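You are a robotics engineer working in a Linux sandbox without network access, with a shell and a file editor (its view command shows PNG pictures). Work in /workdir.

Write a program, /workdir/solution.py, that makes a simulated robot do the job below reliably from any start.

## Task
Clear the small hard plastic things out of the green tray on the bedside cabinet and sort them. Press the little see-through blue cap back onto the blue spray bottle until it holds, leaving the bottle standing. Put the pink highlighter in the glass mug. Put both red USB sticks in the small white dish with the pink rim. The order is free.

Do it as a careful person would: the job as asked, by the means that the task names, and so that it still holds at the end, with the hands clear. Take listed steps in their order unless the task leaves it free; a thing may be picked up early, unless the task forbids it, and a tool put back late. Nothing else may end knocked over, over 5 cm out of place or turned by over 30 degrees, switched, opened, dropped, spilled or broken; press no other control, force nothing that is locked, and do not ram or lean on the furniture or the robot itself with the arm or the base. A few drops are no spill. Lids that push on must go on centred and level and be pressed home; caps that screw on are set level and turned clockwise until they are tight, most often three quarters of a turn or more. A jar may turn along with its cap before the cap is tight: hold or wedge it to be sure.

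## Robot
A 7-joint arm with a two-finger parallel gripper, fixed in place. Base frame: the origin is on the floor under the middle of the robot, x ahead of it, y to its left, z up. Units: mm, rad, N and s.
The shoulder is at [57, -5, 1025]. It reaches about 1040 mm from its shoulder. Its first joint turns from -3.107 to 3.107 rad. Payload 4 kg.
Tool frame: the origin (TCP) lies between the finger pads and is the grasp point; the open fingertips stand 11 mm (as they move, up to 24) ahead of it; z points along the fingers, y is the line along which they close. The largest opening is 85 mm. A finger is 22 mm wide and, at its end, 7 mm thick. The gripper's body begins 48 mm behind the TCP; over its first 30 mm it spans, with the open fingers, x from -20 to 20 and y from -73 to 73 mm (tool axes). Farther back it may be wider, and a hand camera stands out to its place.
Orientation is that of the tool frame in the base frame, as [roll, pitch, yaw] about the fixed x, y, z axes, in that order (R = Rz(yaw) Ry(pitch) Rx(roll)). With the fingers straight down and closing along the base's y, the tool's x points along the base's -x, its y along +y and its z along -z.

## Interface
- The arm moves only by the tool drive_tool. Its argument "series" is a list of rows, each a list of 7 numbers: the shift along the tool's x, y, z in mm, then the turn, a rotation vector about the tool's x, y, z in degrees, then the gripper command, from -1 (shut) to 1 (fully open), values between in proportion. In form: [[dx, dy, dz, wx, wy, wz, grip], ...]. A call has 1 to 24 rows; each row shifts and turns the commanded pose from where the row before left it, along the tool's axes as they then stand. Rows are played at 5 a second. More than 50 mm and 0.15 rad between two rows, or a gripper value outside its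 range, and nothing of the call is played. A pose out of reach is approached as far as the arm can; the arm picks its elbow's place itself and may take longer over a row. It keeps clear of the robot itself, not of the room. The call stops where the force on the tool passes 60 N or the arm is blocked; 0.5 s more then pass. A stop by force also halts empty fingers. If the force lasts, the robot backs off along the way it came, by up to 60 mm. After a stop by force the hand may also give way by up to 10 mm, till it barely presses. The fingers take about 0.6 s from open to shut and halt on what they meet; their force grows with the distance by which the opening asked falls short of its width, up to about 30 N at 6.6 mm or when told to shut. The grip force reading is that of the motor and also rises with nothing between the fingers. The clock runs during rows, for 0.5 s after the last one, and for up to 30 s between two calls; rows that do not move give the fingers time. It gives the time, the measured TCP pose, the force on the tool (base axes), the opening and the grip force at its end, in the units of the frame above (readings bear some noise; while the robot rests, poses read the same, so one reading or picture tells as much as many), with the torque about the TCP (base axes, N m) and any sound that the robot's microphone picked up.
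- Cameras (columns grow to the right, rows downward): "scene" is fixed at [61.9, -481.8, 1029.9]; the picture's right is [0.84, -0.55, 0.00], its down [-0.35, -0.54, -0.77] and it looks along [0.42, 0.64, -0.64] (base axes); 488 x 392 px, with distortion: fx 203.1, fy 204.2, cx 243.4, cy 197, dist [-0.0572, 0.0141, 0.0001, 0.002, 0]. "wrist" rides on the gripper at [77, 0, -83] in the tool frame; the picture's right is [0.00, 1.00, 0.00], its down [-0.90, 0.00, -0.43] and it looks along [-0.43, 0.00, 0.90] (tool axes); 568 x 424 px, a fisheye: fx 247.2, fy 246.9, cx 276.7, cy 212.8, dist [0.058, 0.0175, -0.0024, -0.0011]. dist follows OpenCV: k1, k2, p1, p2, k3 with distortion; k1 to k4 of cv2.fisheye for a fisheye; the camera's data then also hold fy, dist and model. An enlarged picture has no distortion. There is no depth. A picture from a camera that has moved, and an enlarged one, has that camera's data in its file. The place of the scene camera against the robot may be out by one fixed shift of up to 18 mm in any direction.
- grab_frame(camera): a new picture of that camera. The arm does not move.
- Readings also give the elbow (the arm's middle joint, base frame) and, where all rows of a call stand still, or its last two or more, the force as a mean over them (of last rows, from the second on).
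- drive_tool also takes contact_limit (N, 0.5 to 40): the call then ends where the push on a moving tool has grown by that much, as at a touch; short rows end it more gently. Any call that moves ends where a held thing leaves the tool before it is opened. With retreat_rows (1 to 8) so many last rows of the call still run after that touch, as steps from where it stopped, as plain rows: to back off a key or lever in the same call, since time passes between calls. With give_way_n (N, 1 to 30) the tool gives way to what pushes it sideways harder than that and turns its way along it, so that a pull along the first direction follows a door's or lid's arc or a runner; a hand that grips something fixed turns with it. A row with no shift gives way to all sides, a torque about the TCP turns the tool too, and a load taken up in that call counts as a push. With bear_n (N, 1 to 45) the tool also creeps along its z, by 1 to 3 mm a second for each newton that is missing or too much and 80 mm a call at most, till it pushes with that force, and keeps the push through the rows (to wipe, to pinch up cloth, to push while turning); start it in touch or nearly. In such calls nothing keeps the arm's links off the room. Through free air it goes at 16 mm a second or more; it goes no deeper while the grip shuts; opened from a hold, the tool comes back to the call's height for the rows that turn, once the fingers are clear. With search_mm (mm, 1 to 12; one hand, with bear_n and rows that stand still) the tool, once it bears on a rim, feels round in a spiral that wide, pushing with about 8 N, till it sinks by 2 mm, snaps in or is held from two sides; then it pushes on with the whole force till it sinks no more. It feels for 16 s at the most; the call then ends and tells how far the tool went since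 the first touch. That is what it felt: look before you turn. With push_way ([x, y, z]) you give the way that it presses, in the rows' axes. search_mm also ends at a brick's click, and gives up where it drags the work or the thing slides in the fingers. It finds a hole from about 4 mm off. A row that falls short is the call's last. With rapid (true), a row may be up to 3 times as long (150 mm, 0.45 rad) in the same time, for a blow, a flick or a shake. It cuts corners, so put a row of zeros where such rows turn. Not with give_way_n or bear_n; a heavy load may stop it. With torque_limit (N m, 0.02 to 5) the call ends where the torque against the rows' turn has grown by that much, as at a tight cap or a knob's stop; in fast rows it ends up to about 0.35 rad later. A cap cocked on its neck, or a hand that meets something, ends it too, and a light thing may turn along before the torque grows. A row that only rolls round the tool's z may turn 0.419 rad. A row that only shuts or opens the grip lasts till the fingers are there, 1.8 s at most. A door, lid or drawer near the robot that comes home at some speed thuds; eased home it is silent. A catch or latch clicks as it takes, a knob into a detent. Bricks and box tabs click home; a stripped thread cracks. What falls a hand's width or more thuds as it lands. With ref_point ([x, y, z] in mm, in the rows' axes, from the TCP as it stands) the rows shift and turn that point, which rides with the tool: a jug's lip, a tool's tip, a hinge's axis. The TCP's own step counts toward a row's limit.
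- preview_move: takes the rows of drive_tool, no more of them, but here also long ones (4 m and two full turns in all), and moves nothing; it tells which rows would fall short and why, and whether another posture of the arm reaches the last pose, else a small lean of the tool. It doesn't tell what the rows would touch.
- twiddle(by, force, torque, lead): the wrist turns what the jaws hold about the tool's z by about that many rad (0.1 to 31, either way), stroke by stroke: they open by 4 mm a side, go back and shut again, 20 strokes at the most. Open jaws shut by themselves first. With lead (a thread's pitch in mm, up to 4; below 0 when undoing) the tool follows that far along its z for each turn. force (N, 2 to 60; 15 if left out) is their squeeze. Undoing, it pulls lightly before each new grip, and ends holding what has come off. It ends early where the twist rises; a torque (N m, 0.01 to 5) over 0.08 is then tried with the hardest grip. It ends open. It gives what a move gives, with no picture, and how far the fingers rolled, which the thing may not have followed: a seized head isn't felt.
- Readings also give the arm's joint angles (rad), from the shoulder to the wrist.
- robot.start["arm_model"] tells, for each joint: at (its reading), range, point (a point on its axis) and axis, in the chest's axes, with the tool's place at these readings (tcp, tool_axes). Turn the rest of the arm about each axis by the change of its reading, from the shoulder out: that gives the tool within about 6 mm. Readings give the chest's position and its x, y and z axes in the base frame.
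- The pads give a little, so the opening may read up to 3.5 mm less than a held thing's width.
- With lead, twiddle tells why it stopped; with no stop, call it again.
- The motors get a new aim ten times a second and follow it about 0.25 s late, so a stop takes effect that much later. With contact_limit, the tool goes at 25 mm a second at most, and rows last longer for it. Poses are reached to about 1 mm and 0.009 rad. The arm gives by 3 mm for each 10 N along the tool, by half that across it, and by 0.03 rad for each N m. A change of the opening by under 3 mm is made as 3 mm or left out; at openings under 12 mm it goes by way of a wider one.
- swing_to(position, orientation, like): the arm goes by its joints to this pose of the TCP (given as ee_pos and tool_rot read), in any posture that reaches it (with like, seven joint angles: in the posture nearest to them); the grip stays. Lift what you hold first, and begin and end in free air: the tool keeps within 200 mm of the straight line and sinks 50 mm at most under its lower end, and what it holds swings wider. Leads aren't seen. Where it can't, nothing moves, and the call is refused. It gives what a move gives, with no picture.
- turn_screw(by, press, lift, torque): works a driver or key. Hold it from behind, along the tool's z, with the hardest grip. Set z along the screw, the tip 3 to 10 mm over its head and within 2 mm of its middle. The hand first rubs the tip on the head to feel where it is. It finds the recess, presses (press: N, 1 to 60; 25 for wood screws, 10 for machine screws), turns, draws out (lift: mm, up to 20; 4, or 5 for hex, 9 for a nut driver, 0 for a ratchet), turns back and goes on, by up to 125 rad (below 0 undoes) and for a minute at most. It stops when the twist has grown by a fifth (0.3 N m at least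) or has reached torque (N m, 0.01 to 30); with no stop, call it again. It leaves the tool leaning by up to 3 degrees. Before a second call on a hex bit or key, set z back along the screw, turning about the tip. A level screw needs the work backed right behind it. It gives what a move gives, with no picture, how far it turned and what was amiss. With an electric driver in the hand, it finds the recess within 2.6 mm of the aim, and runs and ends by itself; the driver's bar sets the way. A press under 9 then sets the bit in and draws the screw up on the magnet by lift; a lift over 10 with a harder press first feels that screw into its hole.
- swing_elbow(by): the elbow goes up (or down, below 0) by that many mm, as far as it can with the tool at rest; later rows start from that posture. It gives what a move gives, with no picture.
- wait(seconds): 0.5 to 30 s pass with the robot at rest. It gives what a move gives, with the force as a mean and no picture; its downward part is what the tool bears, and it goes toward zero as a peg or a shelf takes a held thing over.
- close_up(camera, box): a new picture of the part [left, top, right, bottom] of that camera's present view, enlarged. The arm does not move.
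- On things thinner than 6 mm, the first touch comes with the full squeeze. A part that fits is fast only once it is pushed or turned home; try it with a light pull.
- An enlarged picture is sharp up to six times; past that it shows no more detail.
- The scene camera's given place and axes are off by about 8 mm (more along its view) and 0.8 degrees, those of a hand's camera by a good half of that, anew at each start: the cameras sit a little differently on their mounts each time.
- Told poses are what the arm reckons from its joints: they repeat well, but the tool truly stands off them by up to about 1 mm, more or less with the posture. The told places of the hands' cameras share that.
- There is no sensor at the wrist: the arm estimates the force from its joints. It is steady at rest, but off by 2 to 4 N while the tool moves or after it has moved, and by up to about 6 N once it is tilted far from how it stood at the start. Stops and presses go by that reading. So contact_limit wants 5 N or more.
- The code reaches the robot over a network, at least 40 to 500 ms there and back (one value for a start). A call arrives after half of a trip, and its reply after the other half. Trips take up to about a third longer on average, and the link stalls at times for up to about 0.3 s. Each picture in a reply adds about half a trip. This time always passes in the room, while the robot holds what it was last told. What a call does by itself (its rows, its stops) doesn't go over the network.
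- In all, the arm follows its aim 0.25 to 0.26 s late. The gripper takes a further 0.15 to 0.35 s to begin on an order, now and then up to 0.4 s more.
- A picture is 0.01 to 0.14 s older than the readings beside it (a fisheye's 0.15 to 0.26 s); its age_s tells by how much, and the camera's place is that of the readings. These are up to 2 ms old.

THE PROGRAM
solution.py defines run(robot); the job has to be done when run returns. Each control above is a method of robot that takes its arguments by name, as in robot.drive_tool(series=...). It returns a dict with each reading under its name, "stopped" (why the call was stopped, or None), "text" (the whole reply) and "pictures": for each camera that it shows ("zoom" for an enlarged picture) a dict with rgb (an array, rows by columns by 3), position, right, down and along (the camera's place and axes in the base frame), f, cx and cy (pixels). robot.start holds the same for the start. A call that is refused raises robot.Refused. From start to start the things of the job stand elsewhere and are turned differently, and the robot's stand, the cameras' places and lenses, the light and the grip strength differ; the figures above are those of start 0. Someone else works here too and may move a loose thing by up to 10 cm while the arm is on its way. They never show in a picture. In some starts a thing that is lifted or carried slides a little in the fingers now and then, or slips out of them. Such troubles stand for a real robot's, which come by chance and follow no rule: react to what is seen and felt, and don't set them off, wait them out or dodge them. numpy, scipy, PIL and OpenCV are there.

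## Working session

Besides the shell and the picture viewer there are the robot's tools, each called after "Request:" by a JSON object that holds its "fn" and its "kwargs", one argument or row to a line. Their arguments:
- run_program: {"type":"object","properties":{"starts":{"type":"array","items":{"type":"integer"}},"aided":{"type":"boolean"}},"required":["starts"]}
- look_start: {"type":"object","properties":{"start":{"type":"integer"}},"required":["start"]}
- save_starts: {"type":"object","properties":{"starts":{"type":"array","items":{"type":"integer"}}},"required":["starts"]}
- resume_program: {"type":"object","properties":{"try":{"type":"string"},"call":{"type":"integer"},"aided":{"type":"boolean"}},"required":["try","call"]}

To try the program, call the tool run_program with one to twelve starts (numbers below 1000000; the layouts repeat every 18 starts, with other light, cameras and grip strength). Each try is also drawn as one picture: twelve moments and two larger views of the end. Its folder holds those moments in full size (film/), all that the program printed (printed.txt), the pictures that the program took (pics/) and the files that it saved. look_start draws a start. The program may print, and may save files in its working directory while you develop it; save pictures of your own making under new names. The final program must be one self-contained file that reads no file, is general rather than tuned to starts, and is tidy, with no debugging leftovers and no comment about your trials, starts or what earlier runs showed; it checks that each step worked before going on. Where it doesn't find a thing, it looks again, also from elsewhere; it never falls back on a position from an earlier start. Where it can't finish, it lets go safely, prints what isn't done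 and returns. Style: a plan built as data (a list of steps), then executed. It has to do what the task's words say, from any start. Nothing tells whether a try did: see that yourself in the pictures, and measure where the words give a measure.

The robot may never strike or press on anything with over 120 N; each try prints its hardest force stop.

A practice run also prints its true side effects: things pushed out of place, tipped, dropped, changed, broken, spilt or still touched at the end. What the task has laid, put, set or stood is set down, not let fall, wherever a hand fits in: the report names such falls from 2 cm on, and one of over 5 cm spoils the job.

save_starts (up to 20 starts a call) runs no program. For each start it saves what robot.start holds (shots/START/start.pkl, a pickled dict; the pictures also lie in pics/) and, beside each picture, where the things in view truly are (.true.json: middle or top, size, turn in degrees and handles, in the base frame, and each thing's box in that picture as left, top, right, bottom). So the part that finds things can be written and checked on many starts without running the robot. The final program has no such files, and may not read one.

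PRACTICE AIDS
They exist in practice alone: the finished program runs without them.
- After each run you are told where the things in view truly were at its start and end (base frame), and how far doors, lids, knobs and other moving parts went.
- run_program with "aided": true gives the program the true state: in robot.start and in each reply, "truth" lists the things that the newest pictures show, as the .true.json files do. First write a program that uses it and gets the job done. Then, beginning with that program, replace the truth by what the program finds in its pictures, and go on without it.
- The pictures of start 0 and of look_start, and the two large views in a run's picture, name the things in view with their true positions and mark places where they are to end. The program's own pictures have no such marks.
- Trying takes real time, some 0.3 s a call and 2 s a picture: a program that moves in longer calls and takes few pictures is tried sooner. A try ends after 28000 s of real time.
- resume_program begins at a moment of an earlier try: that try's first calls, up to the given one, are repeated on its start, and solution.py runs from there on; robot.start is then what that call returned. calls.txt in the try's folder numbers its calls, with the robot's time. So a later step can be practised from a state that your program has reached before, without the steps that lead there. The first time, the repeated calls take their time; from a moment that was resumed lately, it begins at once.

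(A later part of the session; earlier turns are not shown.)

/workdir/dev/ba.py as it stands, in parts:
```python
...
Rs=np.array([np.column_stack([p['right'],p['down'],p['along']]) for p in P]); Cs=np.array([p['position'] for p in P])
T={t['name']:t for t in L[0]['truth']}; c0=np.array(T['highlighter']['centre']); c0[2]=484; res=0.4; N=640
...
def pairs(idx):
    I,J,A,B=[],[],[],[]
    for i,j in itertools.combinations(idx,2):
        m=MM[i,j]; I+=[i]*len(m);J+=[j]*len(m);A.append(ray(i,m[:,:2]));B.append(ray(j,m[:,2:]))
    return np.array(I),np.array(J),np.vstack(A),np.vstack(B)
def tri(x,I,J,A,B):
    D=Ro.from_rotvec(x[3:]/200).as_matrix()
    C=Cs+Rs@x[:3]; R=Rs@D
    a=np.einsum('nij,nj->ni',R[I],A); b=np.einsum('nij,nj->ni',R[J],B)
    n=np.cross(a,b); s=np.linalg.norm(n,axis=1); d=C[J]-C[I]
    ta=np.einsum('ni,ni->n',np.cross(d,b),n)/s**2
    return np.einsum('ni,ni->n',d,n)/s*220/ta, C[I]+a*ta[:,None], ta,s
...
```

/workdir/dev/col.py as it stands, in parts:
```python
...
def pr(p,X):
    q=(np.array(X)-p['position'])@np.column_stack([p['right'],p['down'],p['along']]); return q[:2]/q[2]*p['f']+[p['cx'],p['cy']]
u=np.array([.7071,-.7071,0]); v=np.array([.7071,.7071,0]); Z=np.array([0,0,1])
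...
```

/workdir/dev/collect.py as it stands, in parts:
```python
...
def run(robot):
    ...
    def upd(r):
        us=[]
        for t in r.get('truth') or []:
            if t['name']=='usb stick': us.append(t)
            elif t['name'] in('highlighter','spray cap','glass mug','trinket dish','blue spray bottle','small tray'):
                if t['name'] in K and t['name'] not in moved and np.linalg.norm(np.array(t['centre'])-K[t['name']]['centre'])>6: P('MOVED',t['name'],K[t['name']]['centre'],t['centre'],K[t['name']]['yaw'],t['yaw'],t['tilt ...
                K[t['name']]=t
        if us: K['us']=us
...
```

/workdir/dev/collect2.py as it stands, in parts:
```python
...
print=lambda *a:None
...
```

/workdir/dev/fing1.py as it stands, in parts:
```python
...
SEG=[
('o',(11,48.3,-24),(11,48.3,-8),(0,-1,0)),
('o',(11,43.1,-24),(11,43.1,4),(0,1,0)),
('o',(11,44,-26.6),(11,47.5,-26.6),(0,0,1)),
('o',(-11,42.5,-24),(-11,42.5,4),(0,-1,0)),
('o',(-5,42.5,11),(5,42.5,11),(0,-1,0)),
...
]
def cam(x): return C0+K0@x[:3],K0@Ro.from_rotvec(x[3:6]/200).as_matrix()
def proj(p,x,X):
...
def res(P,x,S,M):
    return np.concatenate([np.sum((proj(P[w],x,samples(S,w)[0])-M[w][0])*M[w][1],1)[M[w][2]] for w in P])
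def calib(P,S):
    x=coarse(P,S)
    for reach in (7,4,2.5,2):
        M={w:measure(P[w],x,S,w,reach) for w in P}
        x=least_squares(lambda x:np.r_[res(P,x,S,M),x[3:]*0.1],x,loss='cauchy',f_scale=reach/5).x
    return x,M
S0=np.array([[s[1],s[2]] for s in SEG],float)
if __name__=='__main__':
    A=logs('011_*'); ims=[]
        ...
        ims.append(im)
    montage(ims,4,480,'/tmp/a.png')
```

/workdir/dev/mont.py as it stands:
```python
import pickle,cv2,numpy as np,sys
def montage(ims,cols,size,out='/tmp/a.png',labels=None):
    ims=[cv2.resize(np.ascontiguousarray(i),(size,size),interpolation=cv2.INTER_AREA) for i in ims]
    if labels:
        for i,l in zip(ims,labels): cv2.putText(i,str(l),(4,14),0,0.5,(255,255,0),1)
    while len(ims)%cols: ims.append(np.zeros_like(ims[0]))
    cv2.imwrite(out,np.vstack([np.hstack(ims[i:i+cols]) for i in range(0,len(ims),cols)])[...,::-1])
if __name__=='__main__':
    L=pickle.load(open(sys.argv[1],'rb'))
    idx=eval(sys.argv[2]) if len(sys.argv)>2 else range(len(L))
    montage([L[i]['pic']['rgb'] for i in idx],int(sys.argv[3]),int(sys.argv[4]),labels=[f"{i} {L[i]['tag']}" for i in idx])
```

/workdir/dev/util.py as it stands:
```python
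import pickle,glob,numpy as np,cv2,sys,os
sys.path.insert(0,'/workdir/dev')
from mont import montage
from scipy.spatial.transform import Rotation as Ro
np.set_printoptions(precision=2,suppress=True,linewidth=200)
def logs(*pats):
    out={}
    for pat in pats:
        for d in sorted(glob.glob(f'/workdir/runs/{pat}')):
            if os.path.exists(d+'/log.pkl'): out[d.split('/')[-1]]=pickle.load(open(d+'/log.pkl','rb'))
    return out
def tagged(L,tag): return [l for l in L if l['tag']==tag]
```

View /tmp/b.png

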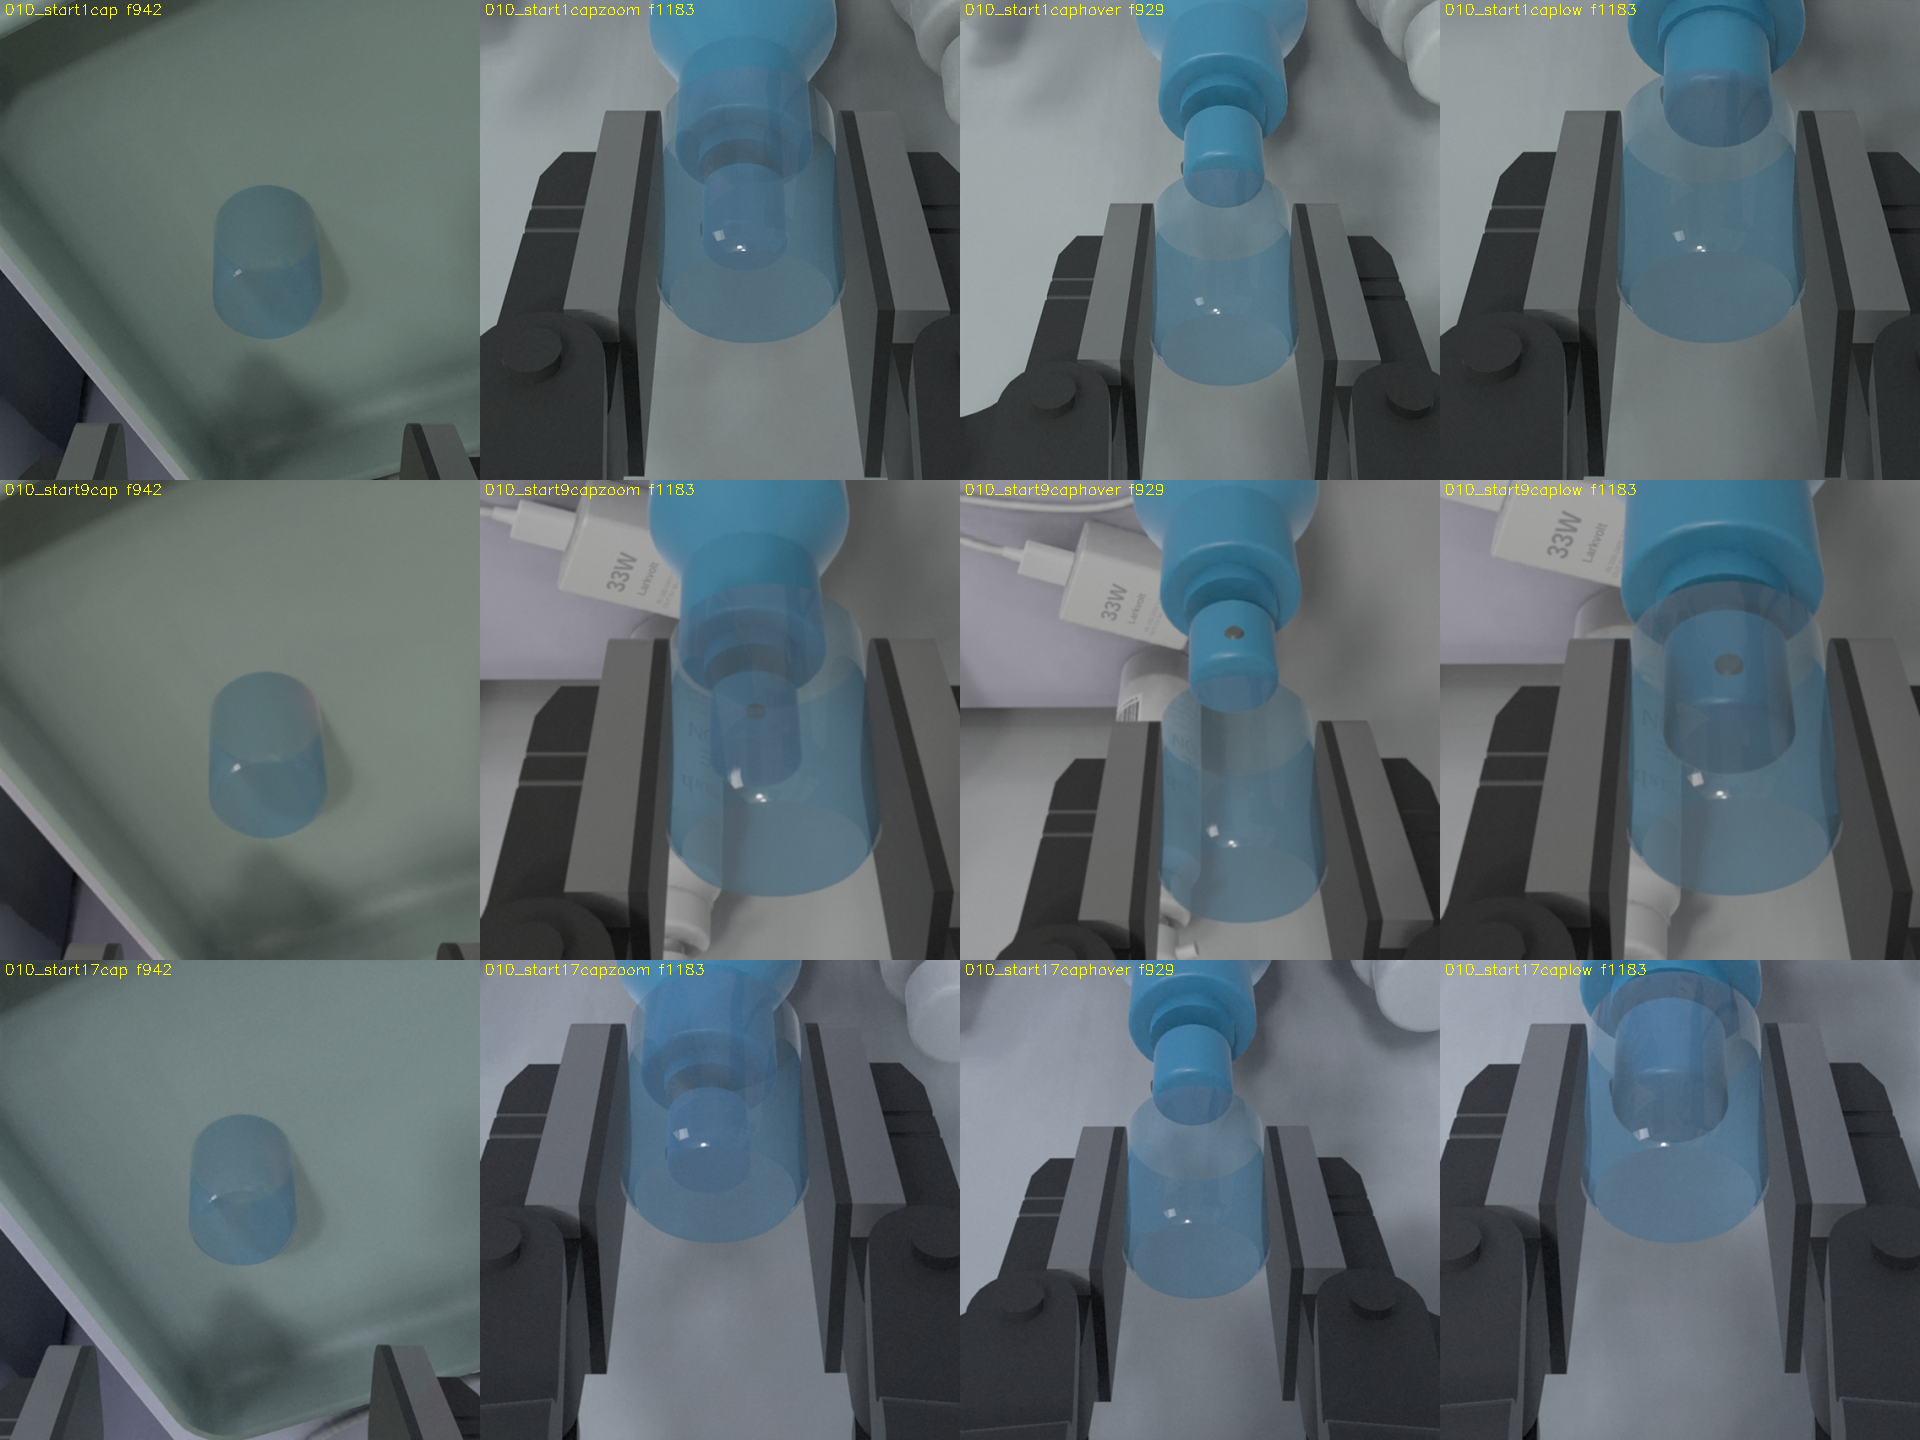

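```bash
mkdir -p /workdir/src; cd /workdir; cat > src/a_geometry.py <<'E'
"""Clear the tray: cap onto the spray bottle, highlighter into the mug, USB sticks into the dish.

Things are found by colour in the wrist camera and measured by fitting their outlines. The camera's
mount and colour cast are first measured on the gripper itself. Lengths are in mm, angles in degrees.
"""
from collections import namedtuple
from itertools import product

import cv2
import numpy as np
from scipy.ndimage import gaussian_filter, gaussian_filter1d, map_coordinates
from scipy.spatial.transform import Rotation

X, Y, Z = np.eye(3)


class Setback(Exception):
    """A step did not work out; it may be tried again."""


# ---------------------------------------------------------------- geometry

class Pose:
    """A rigid placement. `a @ b` chains two poses, `a @ points` places points."""

    def __init__(self, position=(0, 0, 0), axes=np.eye(3)):
        self.p, self.R = np.array(position, float), np.array(axes, float)

    def __matmul__(self, other):
        if isinstance(other, Pose):
            return Pose(self @ other.p, self.R @ other.R)
        return np.asarray(other) @ self.R.T + self.p

    def __add__(self, shift):
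        return Pose(self.p + shift, self.R)

    def inverse(self):
        return Pose(-self.R.T @ self.p, self.R.T)

    def toward(self, other, share):
        return Pose(self.p + share * (other.p - self.p), self.R @ turn(share * self.turn_to(other)))

    def turn_to(self, other):
        return Rotation.from_matrix(self.R.T @ other.R).as_rotvec(degrees=True)


def turn(degrees):
    return Rotation.from_rotvec(degrees, degrees=True).as_matrix()


def norm(vector):
    return np.linalg.norm(vector, axis=-1)


def unit(vector):
    return vector / np.maximum(norm(vector), 1e-9)[..., None]


def heading(vector):
    return np.degrees(np.arctan2(vector[1], vector[0]))


def level(bearing):
    return turn(bearing * Z) @ X


def flat(vector):
    return vector * (X + Y)


def downward(yaw, tilt):
    """Tool axes: fingers down, camera on the side `yaw`, fingers swung toward that side by `tilt`."""
    return turn(yaw * Z) @ np.diag([1.0, -1.0, -1.0]) @ turn(tilt * Y)


def arc(radius, height, start=0, end=360, count=72):
    angles = np.radians(np.linspace(start, end, count))
    return np.column_stack([radius * np.cos(angles), radius * np.sin(angles), np.full(count, height)])


def lathe(*profile):
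    """Points on a round body about z, from its (radius, height) pairs."""
    return np.vstack([arc(radius, height) for radius, height in profile])


def box(low, high):
    return np.array(list(product(*zip(low, high))), float)


E
cat > src/c_vision.py <<'E'
# ---------------------------------------------------------------- pictures

class View:
    """One enlarged wrist picture, white-balanced, with the true pose of the camera."""

    def __init__(self, picture, mount=CAMERA, white=(1, 1, 1)):
        told = Pose(picture["position"], np.column_stack([picture[k] for k in ("right", "down", "along")]))
        self.tool = told @ CAMERA.inverse()
        self.camera = self.tool @ mount
        self.focal, self.centre = picture["f"], np.array([picture["cx"], picture["cy"]])
        self.rgb = picture["rgb"].astype(np.float32) / np.float32(white)
        self.maps = {}

    def local(self, points):
        return (points - self.camera.p) @ self.camera.R

    def project(self, points):
        local = self.local(points)
        return local[..., :2] / np.maximum(local[..., 2:], 1) * self.focal + self.centre

    def ray(self, pixel):
        return unit(self.camera.R @ np.append((pixel - self.centre) / self.focal, 1))

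    def shows(self, pixels, border=3):
        return np.all((pixels > border) & (pixels < np.array(self.rgb.shape[1::-1]) - 1 - border), axis=-1)

    def map(self, hue):
        """How strongly each pixel has a hue, whatever its brightness; "light" is the brightness."""
        if hue not in self.maps:
            rgb = cv2.GaussianBlur(self.rgb, (0, 0), 0.8)
            light = rgb.mean(axis=2)
            self.maps[hue] = light / 255 if hue == "light" else rgb @ np.float32(HUES[hue]) / (light + 6)
        return self.maps[hue]

    def sample(self, hue, pixels, outside=np.nan):
        return map_coordinates(self.map(hue), [pixels[..., 1], pixels[..., 0]], order=1, cval=outside)

    def edges(self, hue, pixels, normals, reach):
        """Along each normal, the offset at which the hue falls most steeply, and by how much it falls."""
        steps = np.arange(-reach - 3, reach + 3.01, 0.5)
        lines = pixels[:, None] + normals[:, None] * steps[:, None]
        across = (normals[:, ::-1] * [1, -1])[:, None]
        profile = np.mean([self.sample(hue, lines + k * across) for k in (-2, -1, 0, 1, 2)], axis=0)
        fall = np.nan_to_num(-10 * gaussian_filter1d(profile, 1.6, axis=1, order=1))[:, 5:-5]
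        best = np.clip(fall.argmax(axis=1), 1, fall.shape[1] - 2)
        before, peak, after = (fall[np.arange(len(best)), best + k] for k in (-1, 0, 1))
        offset = steps[5:-5][best] + 0.25 * (before - after) / np.minimum(before - 2 * peak + after, -1e-9)
        return np.clip(offset, -reach, reach), np.where((peak >= before) & (peak >= after), peak, 0)


def silhouette(*parts, count=70):
    """An outline function for a body made of convex parts, each given as points.

    An outline function gives points on the body and, in the picture, their outward normals.
    """
    def outline(view, pose):
        shadows = [view.project(pose @ part).astype(np.float32) for part in parts]
        rims = [cv2.convexHull(shadow, returnPoints=False).ravel() for shadow in shadows]
        points, normals = [], []
        for part, shadow, rim in zip(parts, shadows, rims):
            sides = shadow[np.roll(rim, -1)] - shadow[rim]
            ends = np.cumsum(norm(sides))
            marks = (np.arange(count) + 0.5) / count * ends[-1]
            side = np.searchsorted(ends, marks)
            share = (ends[side] - marks) / norm(sides)[side]
            spots = part[rim[side]] * share[:, None] + part[np.roll(rim, -1)[side]] * (1 - share[:, None])
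            others = [s[r] for s, r in zip(shadows, rims) if s is not shadow]
            free = [all(cv2.pointPolygonTest(other, tuple(pixel), True) < -2 for other in others)
                    for pixel in view.project(pose @ spots)]
            points.append(spots[free])
            normals.append(unit(sides[side][free][:, ::-1] * [1, -1]))
        return np.vstack(points), np.vstack(normals)
    return outline


def curves(*lines):
    """An outline function for edges given as (points, direction in which the hue falls across them)."""
    points = np.vstack([line for line, _ in lines])
    tangents = np.vstack([unit(np.gradient(line, axis=0)) for line, _ in lines])
    falls = np.vstack([np.broadcast_to(fall, line.shape) for line, fall in lines])

    def outline(view, pose):
        pixels = view.project(pose @ points)
        normals = unit((view.project(pose @ (points + 0.1 * tangents)) - pixels)[:, ::-1] * [1, -1])
        side = np.sum(normals * (view.project(pose @ (points + 0.1 * falls)) - pixels), axis=1)
        return points, normals * np.sign(side)[:, None]
    return outline


Fit = namedtuple("Fit", "pose support")


def fit(sights, hue, contrast, guess, slack, reaches):
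    """Move a body from `guess` till its outlines lie on edges of the hue.

    sights: (view, outline function) pairs. slack: how far the guess may be off, along and about the
    body's own axes. reaches: how far edges are searched for in each round. The support of the result
    is the share of the outline that has an edge under it.
    """
    def placed(change):
        return guess @ Pose(change[:3], turn(change[3:]))

    def misses(change):
        pose = placed(change)
        return np.concatenate([np.sum((view.project(pose @ points) - targets) * normals, axis=1) / scale
                               for view, points, targets, normals, scale in matches])

    change, stiffness = np.zeros(6), 0.5 / (np.square(slack) + 1e-8)
    for reach in reaches:
        pose, matches, total = placed(change), [], 1
        for view, outline in sights:
            points, normals = outline(view, pose)
            pixels = view.project(pose @ points)
            scale = view.focal / max(view.local(pose @ points)[:, 2].mean(), 40)
            offsets, falls = view.edges(hue, pixels, normals, max(reach * scale, 2))
            good = falls > contrast
            matches.append((view, points[good], (pixels + normals * offsets[:, None])[good], normals[good], scale))
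            total += max(view.shows(pixels).sum(), len(points) / 2)
        for _ in range(6):
            miss = misses(change)
            slope = np.column_stack([(misses(change + 0.01 * axis) - miss) / 0.01 for axis in np.eye(6)])
            weighted = slope.T * (3 / reach) / (1 + (4 * miss / reach) ** 2)
            change -= np.linalg.solve(weighted @ slope + np.diag(stiffness), weighted @ miss + stiffness * change)
    return Fit(placed(change), np.sum(abs(misses(change)) < reaches[-1] / 2) / total)


def measure_mount(opened, shut):
    """The camera's true pose on the hand, from the edges of the open and of the shut gripper."""
    sights = [(View(opened), curves(*OPEN_EDGES)), (View(shut), curves(*SHUT_EDGES))]
    shifts = np.array(list(product(range(-20, 21), repeat=3)))
    score = np.zeros(len(shifts))
    for view, outline in sights:
        view.camera = CAMERA
        light = np.log(view.map("light") + 0.04)
        slopes = np.dstack([gaussian_filter(light, 2.5, order=order) for order in ((0, 1), (1, 0))])
        points, normals = outline(view, Pose())
        for point, normal in zip(points[::2], normals[::2]):
            column, row = np.clip(np.rint(view.project(point + shifts)).astype(int), 0, len(light) - 1).T
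            score -= np.clip(slopes[row, column] @ normal, -0.05, 0.05)
    hand = fit(sights, "light", 0.01, Pose(shifts[score.argmax()]), (9, 9, 9, 2, 2, 2), (1.5, 1, 0.6, 0.4, 0.3))
    return Fit(hand.pose.inverse() @ CAMERA, hand.support)


def measure_white(picture, mount):
    """The colour cast of the camera and the light, from the gripper's neutral grey palm."""
    view = View(picture, mount)
    left, top = np.rint(view.project(view.tool @ (10, -12, -53))).astype(int)
    right = int(view.project(view.tool @ (10, 12, -53))[0])
    grey = view.rgb[top:top + 50, left:right].mean(axis=(0, 1))
    return grey / grey.mean()


E
cat > src/b_models.py <<'E'
# ---------------------------------------------------------------- the hand

CAMERA = Pose((77, 0, -83.3), turn(-25.49 * Y) @ turn(90 * Z))


def mirrored(*edges):
    """Straight edges (start, end, darker side) of one half of the gripper, and those of the other."""
    return [(np.linspace(start, end, 12) * half, np.array(dark) * half)
            for start, end, dark in edges for half in ((1, 1, 1), (1, -1, 1))]


OPEN_EDGES = mirrored(((11, 49.24, -23.5), (11, 49.24, -7.5), Y),        # the pad's light side face
                      ((11, 44.15, -23.5), (11, 44.15, 4.5), -Y),
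                      ((11, 44.9, -26.59), (11, 48.4, -26.59), -Z),
                      ((-11, 42.66, -23.5), (-11, 42.66, 4.5), Y),       # its far edge and its tip
                      ((-5, 42.66, 10.94), (5, 42.66, 10.94), Y),
                      ((9.78, 6.7, -48.48), (9.78, 14, -48.48), -Z),     # the palm and its notch
                      ((9.78, 1, -50.34), (9.78, 4.8, -49.31), -Z))
SHUT_EDGES = mirrored(((11, 5.67, -10.5), (11, 5.67, 9.5), Y),
                      ((11, 1.5, -13.59), (11, 4.8, -13.59), -Z))

HUES = {"red": (1, -1, 0), "blue": (-1, 0, 1), "yellow": (1, 0, -1), "violet": (0, -1, 1), "lilac": (1, -2, 1)}


E
cat > dev/lib.py <<'E'
import sys,glob
sys.path.insert(0,'/workdir/dev')
from util import *
exec(''.join(open(f).read() for f in sorted(glob.glob('/workdir/src/*.py'))))
def calib_log(L):
    if tagged(L,'fing85'): o,c=tagged(L,'fing85')[0]['pic'],tagged(L,'fing0')[0]['pic']
    else: o,c=[l['pic'] for l in tagged(L,'fing')]
    m=measure_mount(o,c); return m,measure_white(o,m.pose)
def draw(view,items,gamma=0.7):
    im=np.clip(255*(view.rgb/255.)**gamma,0,255).astype(np.uint8).copy()
    for outline,pose in items:
        pts,n=outline(view,pose)
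        for u in view.project(pose@pts): cv2.circle(im,tuple(np.rint(u*8).astype(int)),8,(255,255,0),-1,cv2.LINE_AA,3)
    return im
def load_all(*pats):
    out={}
    for k,L in logs(*pats).items():
        f=f'/tmp/cal_{k}.pkl'
        if not os.path.exists(f):
            m,w=calib_log(L); pickle.dump((m.pose.p,m.pose.R,m.support,w),open(f,'wb'))
        p,R,s,w=pickle.load(open(f,'rb'))
        for l in L: l['view']=View(l['pic'],Pose(p,R),w); l['T']={t['name']:t for t in l['truth'] or []}
        out[k]=L
    return out
E
cat > /tmp/t.py <<'E'
import sys; sys.path.insert(0,'dev')
from lib import *
import time
for k,L in sorted(logs('011_*','010_*','009_*').items(),key=lambda kv:int(kv[0].split('start')[1])):
    t=time.time(); m,w=calib_log(L); d=CAMERA.inverse()@m.pose
    print(k,d.p,np.radians(CAMERA.turn_to(m.pose))*200,'%.2f'%m.support,w,'%.1fs'%(time.time()-t))
E
python3 /tmp/t.py
```

```text
009_start0 [ 1.55 -5.35  4.51] [-1.   0.7  0.7] 0.95 [nan nan nan] 0.5s
010_start1 [-2.22  0.61 -0.02] [ 0.4  -2.5   0.24] 0.96 [0.95 1.04 1.01] 0.5s
011_start2 [-1.1  -4.19  2.51] [-0.05 -0.39 -0.96] 0.96 [0.99 1.01 1.  ] 0.5s
010_start2 [-1.16 -4.23  2.49] [-0.07 -0.34 -1.07] 0.97 [0.99 1.01 1.  ] 0.5s
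010_start3 [-2.68  1.1  -1.49] [-0.49  0.15 -1.1 ] 0.97 [0.93 1.04 1.03] 0.5s
011_start4 [ 1.85  1.06 -1.68] [ 0.81 -1.51  0.71] 0.98 [0.99 1.02 1.  ] 0.5s
010_start4 [ 1.75  1.12 -1.71] [ 0.99 -1.38  0.67] 0.96 [0.99 1.02 0.99] 0.5s
011_start5 [-3.33  1.97  4.36] [ 0.34 -0.92  0.13] 0.96 [1.01 1.01 0.98] 0.5s
010_start5 [-3.44  2.01  4.34] [ 0.48 -0.75  0.04] 0.95 [1.01 1.01 0.98] 0.5s
010_start6 [-0.06  5.81 -7.42] [ 0.14  1.18 -0.03] 0.96 [0.98 1.02 1.  ] 0.5s
011_start7 [-0.32 -1.36 -3.71] [-0.31 -0.3   0.11] 0.98 [1.05 1.01 0.93] 0.5s
010_start7 [-0.41 -1.25 -3.74] [-0.01 -0.18  0.02] 0.97 [1.06 1.01 0.93] 0.5s
011_start8 [  0.57  -0.7  -10.33] [-1.01  2.06  0.63] 0.98 [1.03 1.02 0.95] 0.5s
009_start8 [  0.51  -0.78 -10.35] [-1.12  2.12  0.56] 0.94 [1.04 1.02 0.95] 0.5s
010_start9 [-5.48 -3.51 13.14] [-0.26 -0.34  0.35] 0.81 [nan nan nan] 0.5s
011_start10 [ 0.28  1.3  -0.84] [-0.17 -1.98 -0.58] 0.98 [0.93 0.99 1.08] 0.5s
010_start10 [ 0.18  1.26 -0.85] [-0.22 -1.85 -0.66] 0.96 [0.93 0.99 1.08] 0.5s
010_start11 [ 2.94  0.92 -0.52] [0.43 1.07 0.07] 0.93 [0.94 1.01 1.05] 0.5s
011_start12 [ -1.4  -0.7 -10.5] [1.93 0.94 0.05] 0.96 [0.97 1.02 1.01] 0.5s
010_start12 [ -1.51  -0.66 -10.54] [ 2.07  1.04 -0.09] 0.91 [0.97 1.02 1.01] 0.5s
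011_start17 [-0.19  5.78 -1.63] [-0.48  1.26  0.53] 0.97 [0.92 1.   1.08] 0.7s
010_start17 [-0.29  5.81 -1.64] [-0.39  1.39  0.43] 0.98 [0.92 1.   1.08] 0.7s<string>:262: RuntimeWarning: Mean of empty slice.
numpy/_core/_methods.py:136: RuntimeWarning: invalid value encountered in divide
  ret = um.true_divide(
```

```bash
cd /workdir; cat > /tmp/t.py <<'E'
import sys; sys.path.insert(0,'dev')
from lib import *
import time
A=load_all('011_*')
def rbox(l,w,h,r,e):
    out=[]
    for sx,sy,a in((1,1,0),(-1,1,90),(-1,-1,180),(1,-1,270)):
        for rr,zz in((r,h/2-e),(r-e*.3,h/2-e*.3),(r-e,h/2)):
            for s in(1,-1): out.append(arc(rr,s*zz,a,a+90,4)+[sx*(l/2-r),sy*(w/2-r),0])
    return np.vstack(out)
SH={'usb stick':(lambda q:rbox(*q),[44,18,9,3,2],'red',0.15),
    'highlighter':(lambda q:lathe((q[0],q[1]),(q[2],14),(q[2],q[3]-q[4]),(q[2]-0.3*q[5],q[3]-0.3*q[4]),(q[2]-q[5],q[3]))@turn(90*Y).T,[8,-54,8.5,61,5,4],'red',0.1),
    'spray cap':(lambda q:lathe((q[0],0),(q[1],q[2]-q[3]),(q[1]-q[4],q[2]))-[0,0,13],[12,12,26,1.2,1.2],'blue',0.04)}
name=sys.argv[1]; mk,q,hue,con=SH[name]; q=np.array(q,float)
def run(q,poses=None,keys=None):
    ol=silhouette(mk(q)); out={}; offs=[]
    for k,L in A.items():
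        C=tagged(L,'cal'); t=[t for t in C[5]['truth']+C[2]['truth'] if t['name']==name][0]
        g=Pose(t['centre'],turn(-45*Z))
        if name=='usb stick': g=g+(-7*level(-45))
        S=[(C[i]['view'],ol) for i in (0,3,5,7,8,9)]
        f=poses[k] if poses else fit(S,hue,con,g,(5,5,5,.01,.01,5 if name!='spray cap' else .01),(3,1.5,1,0.8))
        out[k]=f
        if not poses and keys: print(k,g.inverse()@f.pose.p,'%.2f'%f.support)
    return out
for it in range(4):
    P=run(q,keys=it==3)
    # linearised support-function update of the shape together with the poses
    rows=[];rhs=[]
    for n,(k,L) in enumerate(A.items()):
        C=tagged(L,'cal'); pose=P[k].pose
        for i in (0,3,5,7,8,9):
            v=C[i]['view']; pts,nr=silhouette(mk(q))(v,pose); px=v.project(pose@pts); sc=v.focal/v.local(pose.p)[2]
            off,fall=v.edges(hue,px,nr,max(sc,2)); g=fall>con
            h=lambda q,pose:(v.project(pose@mk(q))@nr[g].T).max(0)/sc
            J=np.zeros((g.sum(),len(q)+3*len(A))); h0=h(q,pose)
            for j in range(len(q)): J[:,j]=(h(q+0.05*np.eye(len(q))[j],pose)-h(q-0.05*np.eye(len(q))[j],pose))/0.1
            for j in range(3): J[:,len(q)+3*n+j]=(h(q,pose+0.05*np.eye(3)[j])-h0)/0.05
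            r=off[g]/sc; w=1/np.sqrt(1+(r/0.3)**2); rows.append(J*w[:,None]); rhs.append(r*w)
    J=np.vstack(rows); r=np.concatenate(rhs); d=np.linalg.solve(J.T@J+0.5*np.eye(J.shape[1]),J.T@r); q+=d[:len(q)]; print(q,np.median(abs(r)))
E
for n in "usb stick" highlighter "spray cap"; do python3 /tmp/t.py "$n"; done
```

```text
[44.1  17.9   8.69  3.35  2.52] 0.18839160855160675
[44.12 17.85  8.47  3.5   2.54] 0.14904516010615376
[44.12 17.82  8.41  3.58  2.53] 0.13848234890368952
011_start10 [0.78 0.07 1.56] 0.92
011_start12 [1.4  0.17 1.74] 0.83
011_start17 [-0.06 -0.52 -1.93] 0.50
011_start2 [-0.71  0.35  1.3 ] 0.74
011_start4 [0.17 0.7  1.19] 0.89
011_start5 [-0.54  0.3   1.32] 0.74
011_start7 [ 0.17 -0.26  1.98] 0.83
011_start8 [0.54 0.32 1.69] 0.83
[44.11 17.81  8.39  3.63  2.53] 0.1372755987786751
[  7.98 -53.91   8.69  60.75   5.57   3.62] 0.20545811748049508
[  7.96 -53.81   8.79  60.47   6.02   3.05] 0.18118519396501268
[  7.95 -53.72   8.83  60.31   6.57   2.66] 0.1741513853343663
011_start10 [0.28 0.45 0.91] 0.87
011_start12 [ 1.57 -0.09  1.25] 0.75
011_start17 [ 1.21  0.15 -2.42] 0.47
011_start2 [0.29 0.61 0.92] 0.67
011_start4 [0.5  0.49 0.65] 0.82
011_start5 [-0.99  0.6   0.81] 0.72
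011_start7 [ 1.07 -0.01  1.42] 0.74
011_start8 [0.94 0.03 1.1 ] 0.70
[  7.94 -53.67   8.85  60.22   7.04   2.42] 0.17459947333494796
[11.83 11.68 26.26  1.39  0.73] 0.23552518738941614
[11.66 11.42 26.34  1.56  0.66] 0.2404567701275631
[11.59 11.28 26.17  1.68  0.7 ] 0.2041077110517585
011_start10 [ 0.    0.38 -0.48] 0.82
011_start12 [ 1.3  -0.06 -0.07] 0.68
011_start17 [ 0.34 -0.8  -4.2 ] 0.38
011_start2 [-1.41  0.82 -0.68] 0.59
011_start4 [ 0.38  0.2  -0.18] 0.77
011_start5 [-1.32  0.48 -0.83] 0.73
011_start7 [-0.67  0.02  0.08] 0.70
011_start8 [ 0.48  0.01 -0.14] 0.64
[11.58 11.19 25.9   1.68  0.73] 0.1761175546491644
```

```bash
cd /workdir; cat > /tmp/t2.py <<'E'
import sys; sys.path.insert(0,'dev')
from fing1 import *
SEG.pop(7)
m=np.load('/tmp/m.npy')
def build(m):
    yo,yi,zb,yf,zt,sp,xp,zp,zn1,zn2,yc,zcb,zct,xf=m
    return np.array([[(11,yo+sp*-24,-24),(11,yo+sp*-8,-8)],[(11,yi+sp*-24,-24),(11,yi+sp*4,4)],[(11,44,zb),(11,47.5,zb)],[(xf,yf+sp*-24,-24),(xf,yf+sp*4,4)],[(-5,yf+sp*zt,zt),(5,yf+sp*zt,zt)],
      [(xp,6.7,zp),(xp,10.3,zp)],[(xp,1,zn1),(xp,4.8,zn2)],[(11,yc,-11),(11,yc,9)],[(11,1.5,zcb),(11,4.8,zcb)],[(11,1.5,zct),(11,4.8,zct)]],float)
S=build(m)
for k,L in logs('011_*').items():
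    P={'o':tagged(L,'fing85')[0]['pic'],'c':tagged(L,'fing0')[0]['pic']}
    x,M=calib(P,S)
    r=least_squares(lambda x:res(P,x,S,M),np.r_[x,0],loss='cauchy',f_scale=0.3)
    print(k,x,r.x,np.sqrt(np.diag(np.linalg.inv(r.jac.T@r.jac)))*0.15)
E
python3 /tmp/t2.py
python3 - <<'E'
s=open('/workdir/dev/ba.py').read()
s=s[:s.index("if __name__")]
s=s.replace("    C=Cs+Rs@x[:3]; R=Rs@D\n","    C=Cs+Rs@x[:3]+x[7:].reshape(-1,3); R=Rs@D; k=np.array([1,1,1+x[6]/200]); A=A*k; B=B*k\n").replace("x[3:]/200","x[3:6]/200")
s+='''
Q=pairs(range(10)); x=np.zeros(37)
e,X,t,s=tri(x,*Q); k=(abs(e)<15)&(t>120)&(t<400)&(s>0.1); Q=[m[k] for m in Q]
for sc in (2,0.5,0.2):
    r=least_squares(lambda x:np.r_[tri(x,*Q)[0],x[:7]*0.03,x[7:]*0.7],x,loss='cauchy',f_scale=sc); x=r.x
e,X,t,s=tri(x,*Q); k=abs(e)<0.4
print(len(e),k.sum(),'x',x[:7],'med %.2f'%np.median(abs(e)),'z',np.percentile(X[k,2],[25,50,75]),'view errs',x[7:].reshape(-1,3).std(0))
'''
open('/workdir/dev/ba2.py','w').write(s)
E
for s in 10 12 17 2 4 5 7 8; do echo -n "$s "; python3 dev/ba2.py runs/011_start$s/log.pkl; done
```

```text
011_start10 [ 0.28  1.51 -1.29 -0.19 -1.98 -0.57] [ 0.28  1.51 -1.29 -0.19 -1.98 -0.57 -0.01] [0.03 0.03 0.03 0.07 0.05 0.03 0.08]
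011_start12 [ -1.4   -0.5  -10.95   1.87   0.93   0.05] [ -1.4   -0.52 -10.99   1.83   0.94   0.05   0.09] [0.04 0.04 0.04 0.07 0.06 0.04 0.11]
011_start17 [-0.2   6.12 -2.1  -0.19  1.26  0.53] [-0.2   6.17 -2.02 -0.09  1.27  0.53 -0.21] [0.03 0.03 0.04 0.07 0.05 0.03 0.09]
011_start2 [-1.09 -3.9   2.04  0.12 -0.39 -0.95] [-1.09 -3.91  2.05  0.09 -0.4  -0.95 -0.02] [0.03 0.04 0.02 0.09 0.05 0.03 0.07]
011_start4 [ 1.83  1.31 -2.13  0.87 -1.5   0.7 ] [ 1.83  1.33 -2.11  0.92 -1.5   0.7  -0.08] [0.03 0.03 0.03 0.07 0.05 0.03 0.09]
011_start5 [-3.34  2.26  3.9   0.5  -0.91  0.13] [-3.34  2.3   3.95  0.59 -0.91  0.13 -0.15] [0.03 0.03 0.02 0.07 0.05 0.03 0.07]
011_start7 [-0.33 -1.03 -4.18 -0.05 -0.29  0.1 ] [-0.33 -0.95 -4.08  0.11 -0.29  0.1  -0.3 ] [0.03 0.04 0.03 0.08 0.05 0.03 0.09]
011_start8 [  0.58  -0.52 -10.77  -1.07   2.05   0.65] [  0.57  -0.54 -10.81  -1.13   2.06   0.64   0.11] [0.05 0.05 0.05 0.09 0.07 0.04 0.11]
10 1294 891 x [ 0.64  1.18 -1.08 -0.31 -2.42  0.47  0.28] med 0.08 z [483.13 485.63 485.78] view errs [0.22 0.21 0.37]
12 1306 897 x [ -0.71   0.03 -10.59   2.45   0.27   1.3   -0.19] med 0.09 z [483.28 485.78 486.07] view errs [0.36 0.39 0.37]
17 1252 818 x [ 0.09  7.59 -2.32 -0.35  0.74  1.52  0.6 ] med 0.09 z [485.09 485.42 487.31] view errs [0.1  0.13 0.15]
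2 1414 980 x [-1.22 -4.03  2.92  0.55 -0.46 -0.13  0.79] med 0.09 z [483.46 485.37 485.57] view errs [0.38 0.21 0.43]
4 1292 909 x [ 2.76  1.   -1.8   1.09 -2.23  1.41  0.97] med 0.07 z [483.12 485.47 485.64] view errs [0.13 0.28 0.18]
5 1366 912 x [-2.62  1.88  4.12  0.54 -1.8   2.02  0.12] med 0.09 z [482.78 485.36 485.62] view errs [0.23 0.53 0.26]
7 1232 875 x [ 0.17 -0.61 -3.85  0.48 -0.9   0.57  0.21] med 0.08 z [483.57 485.83 487.42] view errs [0.14 0.36 0.18]
8 1293 931 x [  0.73  -1.09 -10.25  -1.27   1.67   1.55   0.74] med 0.08 z [483.16 485.31 485.61] view errs [0.21 0.24 0.46]
```

```bash
cd /workdir; cat > dev/shapefit.py <<'E'
import sys; sys.path.insert(0,'dev')
from lib import *
def shapefit(mk,q,groups,hue,con,slack,reaches,iters=4,viewslack=0.4,damp=0.5,show=None):
    """groups: list of (views, guess). mk(q) -> list of parts"""
    q=np.array(q,float)
    for it in range(iters):
        ol=silhouette(*mk(q)); rows=[];rhs=[]; nv=sum(len(g[0]) for g in groups); N=len(q)+3*len(groups)+3*nv; vi=0; ims=[]
        for n,(V,g) in enumerate(groups):
            f=fit([(v,ol) for v in V],hue,con,g,slack,reaches)
            if it==iters-1: print('  ',g.inverse()@f.pose.p,'%.2f'%f.support)
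            for v in V:
                pose=fit([(v,ol)],hue,con,f.pose,(viewslack/3,)*3+(0,0,0),reaches[-2:]).pose; d0=pose.p-f.pose.p
                pts,nr=ol(v,pose); px=v.project(pose@pts); sc=v.focal/v.local(pose@pts)[:,2].mean()
                if it==iters-1: ims.append(draw(v,[(ol,pose)]))
                off,fall=v.edges(hue,px,nr,max(sc*reaches[-1],2)); g_=fall>con
                def H(q,pose): return np.array([(v.project(pose@P)@nr[g_].T).max(0)/sc for P in mk(q)])
                which=np.argmin(abs(H(q,pose)-np.sum(px[g_]*nr[g_],1)/sc),0); h=lambda q,pose:H(q,pose)[which,np.arange(g_.sum())]
                J=np.zeros((g_.sum(),N)); h0=h(q,pose)
                for j in range(len(q)): J[:,j]=(h(q+0.05*np.eye(len(q))[j],pose)-h(q-0.05*np.eye(len(q))[j],pose))/0.1
                P=np.zeros((3,N))
                for j in range(3):
                    J[:,len(q)+3*n+j]=J[:,len(q)+3*len(groups)+3*vi+j]=(h(q,pose+0.05*np.eye(3)[j])-h0)/0.05; P[j,len(q)+3*len(groups)+3*vi+j]=0.5/viewslack
                vi+=1
                r=off[g_]/sc; w=1/np.sqrt(1+(r/(0.25*reaches[-1]))**2); rows+=[J*w[:,None],P]; rhs+=[r*w,-d0*0.5/viewslack]
        J=np.vstack(rows); r=np.concatenate(rhs); d=np.linalg.solve(J.T@J+np.diag([damp]*len(q)+[0.01]*(N-len(q))),J.T@r); q+=d[:len(q)]; print(q,np.median(abs(r)))
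    if show: montage(ims[:show],4,480,'/tmp/a.png')
    return q
E
cat > /tmp/t.py <<'E'
import sys; sys.path.insert(0,'dev')
from shapefit import *
A=load_all('011_*')
def mk(q):
    rb,zs,r1,z1,r2,rc,zc,ec,rs,zst,rbt,zb0,zb1,eb=q
    return [lathe((rb,20),(rb,zs),(r1,z1),(r2,144.5)),lathe((rc,144.5),(rc,zc-ec),(rc-ec,zc)),lathe((rs,zc),(rs,zst)),lathe((rbt,zb0),(rbt,zb1-eb),(rbt-.3*eb,zb1-.3*eb),(rbt-eb,zb1))]
G=[]
for k,L in A.items():
    B=tagged(L,'bot'); c=np.array(B[2]['T']['blue spray bottle']['centre']); c[2]=472
    G.append(([l['view'] for l in B],Pose(c)))
shapefit(mk,[20.5,128,17,138,12.5,12.85,163,.8,8.3,167,7.35,172,185,1.5],G,'blue',0.15,(5,5,5,0,0,0),(3,1.5,1,0.6),show=8)
E
python3 /tmp/t.py
```

```text
[ 20.38 128.19  16.91 137.92  12.36  12.91 163.03   0.62   8.3  167.1    7.31 172.09 185.04   1.37] 0.09985101783686562
[ 20.29 128.35  16.8  137.83  12.27  12.96 163.07   0.55   8.31 167.17   7.3  172.17 185.09   1.3 ] 0.09110614762024413
[ 20.22 128.5   16.74 137.77  12.14  12.99 163.14   0.54   8.31 167.25   7.3  172.26 185.16   1.25] 0.08098555609683714
   [0.24 0.47 0.06] 0.54
   [-0.28 -0.54  0.37] 0.65
   [-0.22  0.29 -1.51] 0.67
   [-0.16  1.22  1.14] 0.67
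   [1.44 0.9  0.25] 0.45
   [-0.34  0.08  0.87] 0.65
   [-0.76  0.4   0.38] 0.67
   [ 0.03  0.54 -0.18] 0.56
[ 20.17 128.66  16.72 137.7   11.89  13.   163.24   0.54   8.31 167.36   7.3  172.36 185.26   1.23] 0.07976099212731749
```

View /tmp/a.png

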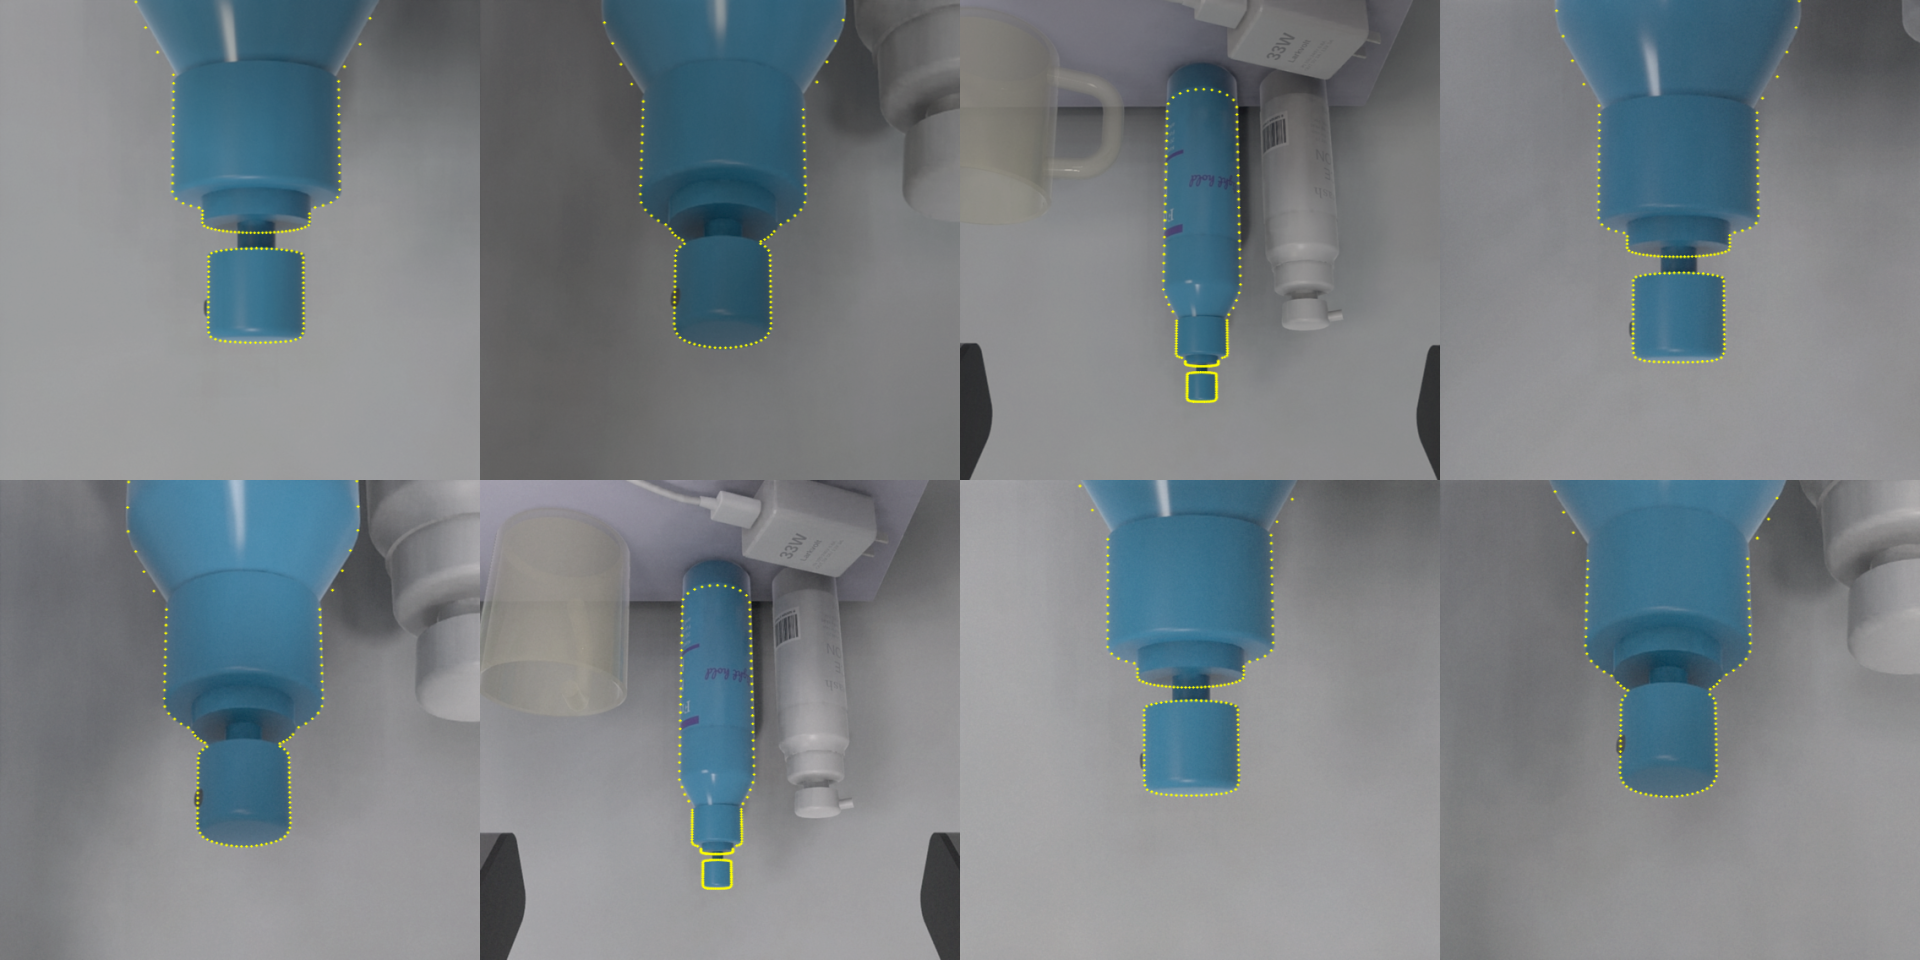

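```bash
cd /workdir; cat > /tmp/t.py <<'E'
import sys; sys.path.insert(0,'dev')
from shapefit import *
A=load_all('010_start1*','010_start[2-7]')
def mk(q):
    r0,r1,h,e=q
    return [lathe((r0-e,0),(r0,e),(r1,h))]
G=[]
for k,L in A.items():
    B=tagged(L,'over'); t=B[0]['T']['glass mug']; c=np.array(t['centre'])-19.5*level(t['yaw']); c[2]=472
    G.append(([l['view'] for l in B+tagged(L,'mugdone')],Pose(c)))
shapefit(mk,[36,38,88,3],G,'yellow',0.015,(5,5,.1,0,0,0),(5,3,2),show=8,damp=0.1)
os.system('cp /tmp/a.png /tmp/b.png')
def mk(q): return [arc(q[0],q[1])]
G=[]
for k,L in A.items():
    B=tagged(L,'over'); t=B[0]['T']['trinket dish']; c=np.array(t['centre']); c[2]=472
    G.append(([l['view'] for l in B+tagged(L,'dish')[:1]],Pose(c)))
shapefit(mk,[55,23],G,'yellow',0.03,(5,5,.1,0,0,0),(4,2,1.5),show=8,damp=0.1)
a=cv2.imread('/tmp/a.png');b=cv2.imread('/tmp/b.png'); cv2.imwrite('/tmp/a.png',cv2.resize(np.vstack([b,a]),None,fx=.8,fy=.8,interpolation=cv2.INTER_AREA))
E
python3 /tmp/t.py
```

```text
[35.63 38.39 88.1   3.51] 0.3450490174494234
[35.48 38.67 88.18  3.99] 0.3396646595734744
[35.43 38.87 88.23  4.35] 0.33178099837369623
   [0.79 2.45 0.1 ] 0.67
   [-0.45  0.12  0.05] 0.80
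   [1.46 1.74 0.  ] 0.58
   [ 1.13  0.64 -0.01] 0.81
   [-1.98 -2.57 -0.06] 0.74
   [0.27 2.6  0.11] 0.59
   [-0.92  1.11  0.06] 0.77
   [0.56 0.86 0.08] 0.67
   [-1.28  0.88  0.11] 0.73
   [-6.15 -3.51 -0.06] 0.54
   [0.38 0.01 0.07] 0.62
[35.42 39.   88.28  4.65] 0.3296695733385395
[55.77 22.02] 0.2845776413306923
[55.97 21.56] 0.19133850292232654
[56.04 21.29] 0.1872322027869368
   [ 0.06  2.14 -0.02] 0.73
   [-0.77  0.35 -0.14] 0.86
   [1.59 1.17 0.04] 0.77
   [ 0.31  0.3  -0.02] 0.91
   [-2.22 -1.19  0.  ] 0.64
   [-1.89  1.36  0.04] 0.74
   [-1.1   0.79 -0.08] 0.83
   [-1.09  1.46  0.09] 0.77
   [-2.05  0.93  0.09] 0.68
   [-0.26 -1.33 -0.03] 0.27
   [-0.06  0.89 -0.04] 0.95
[56.06 21.11] 0.19226235843969874
```

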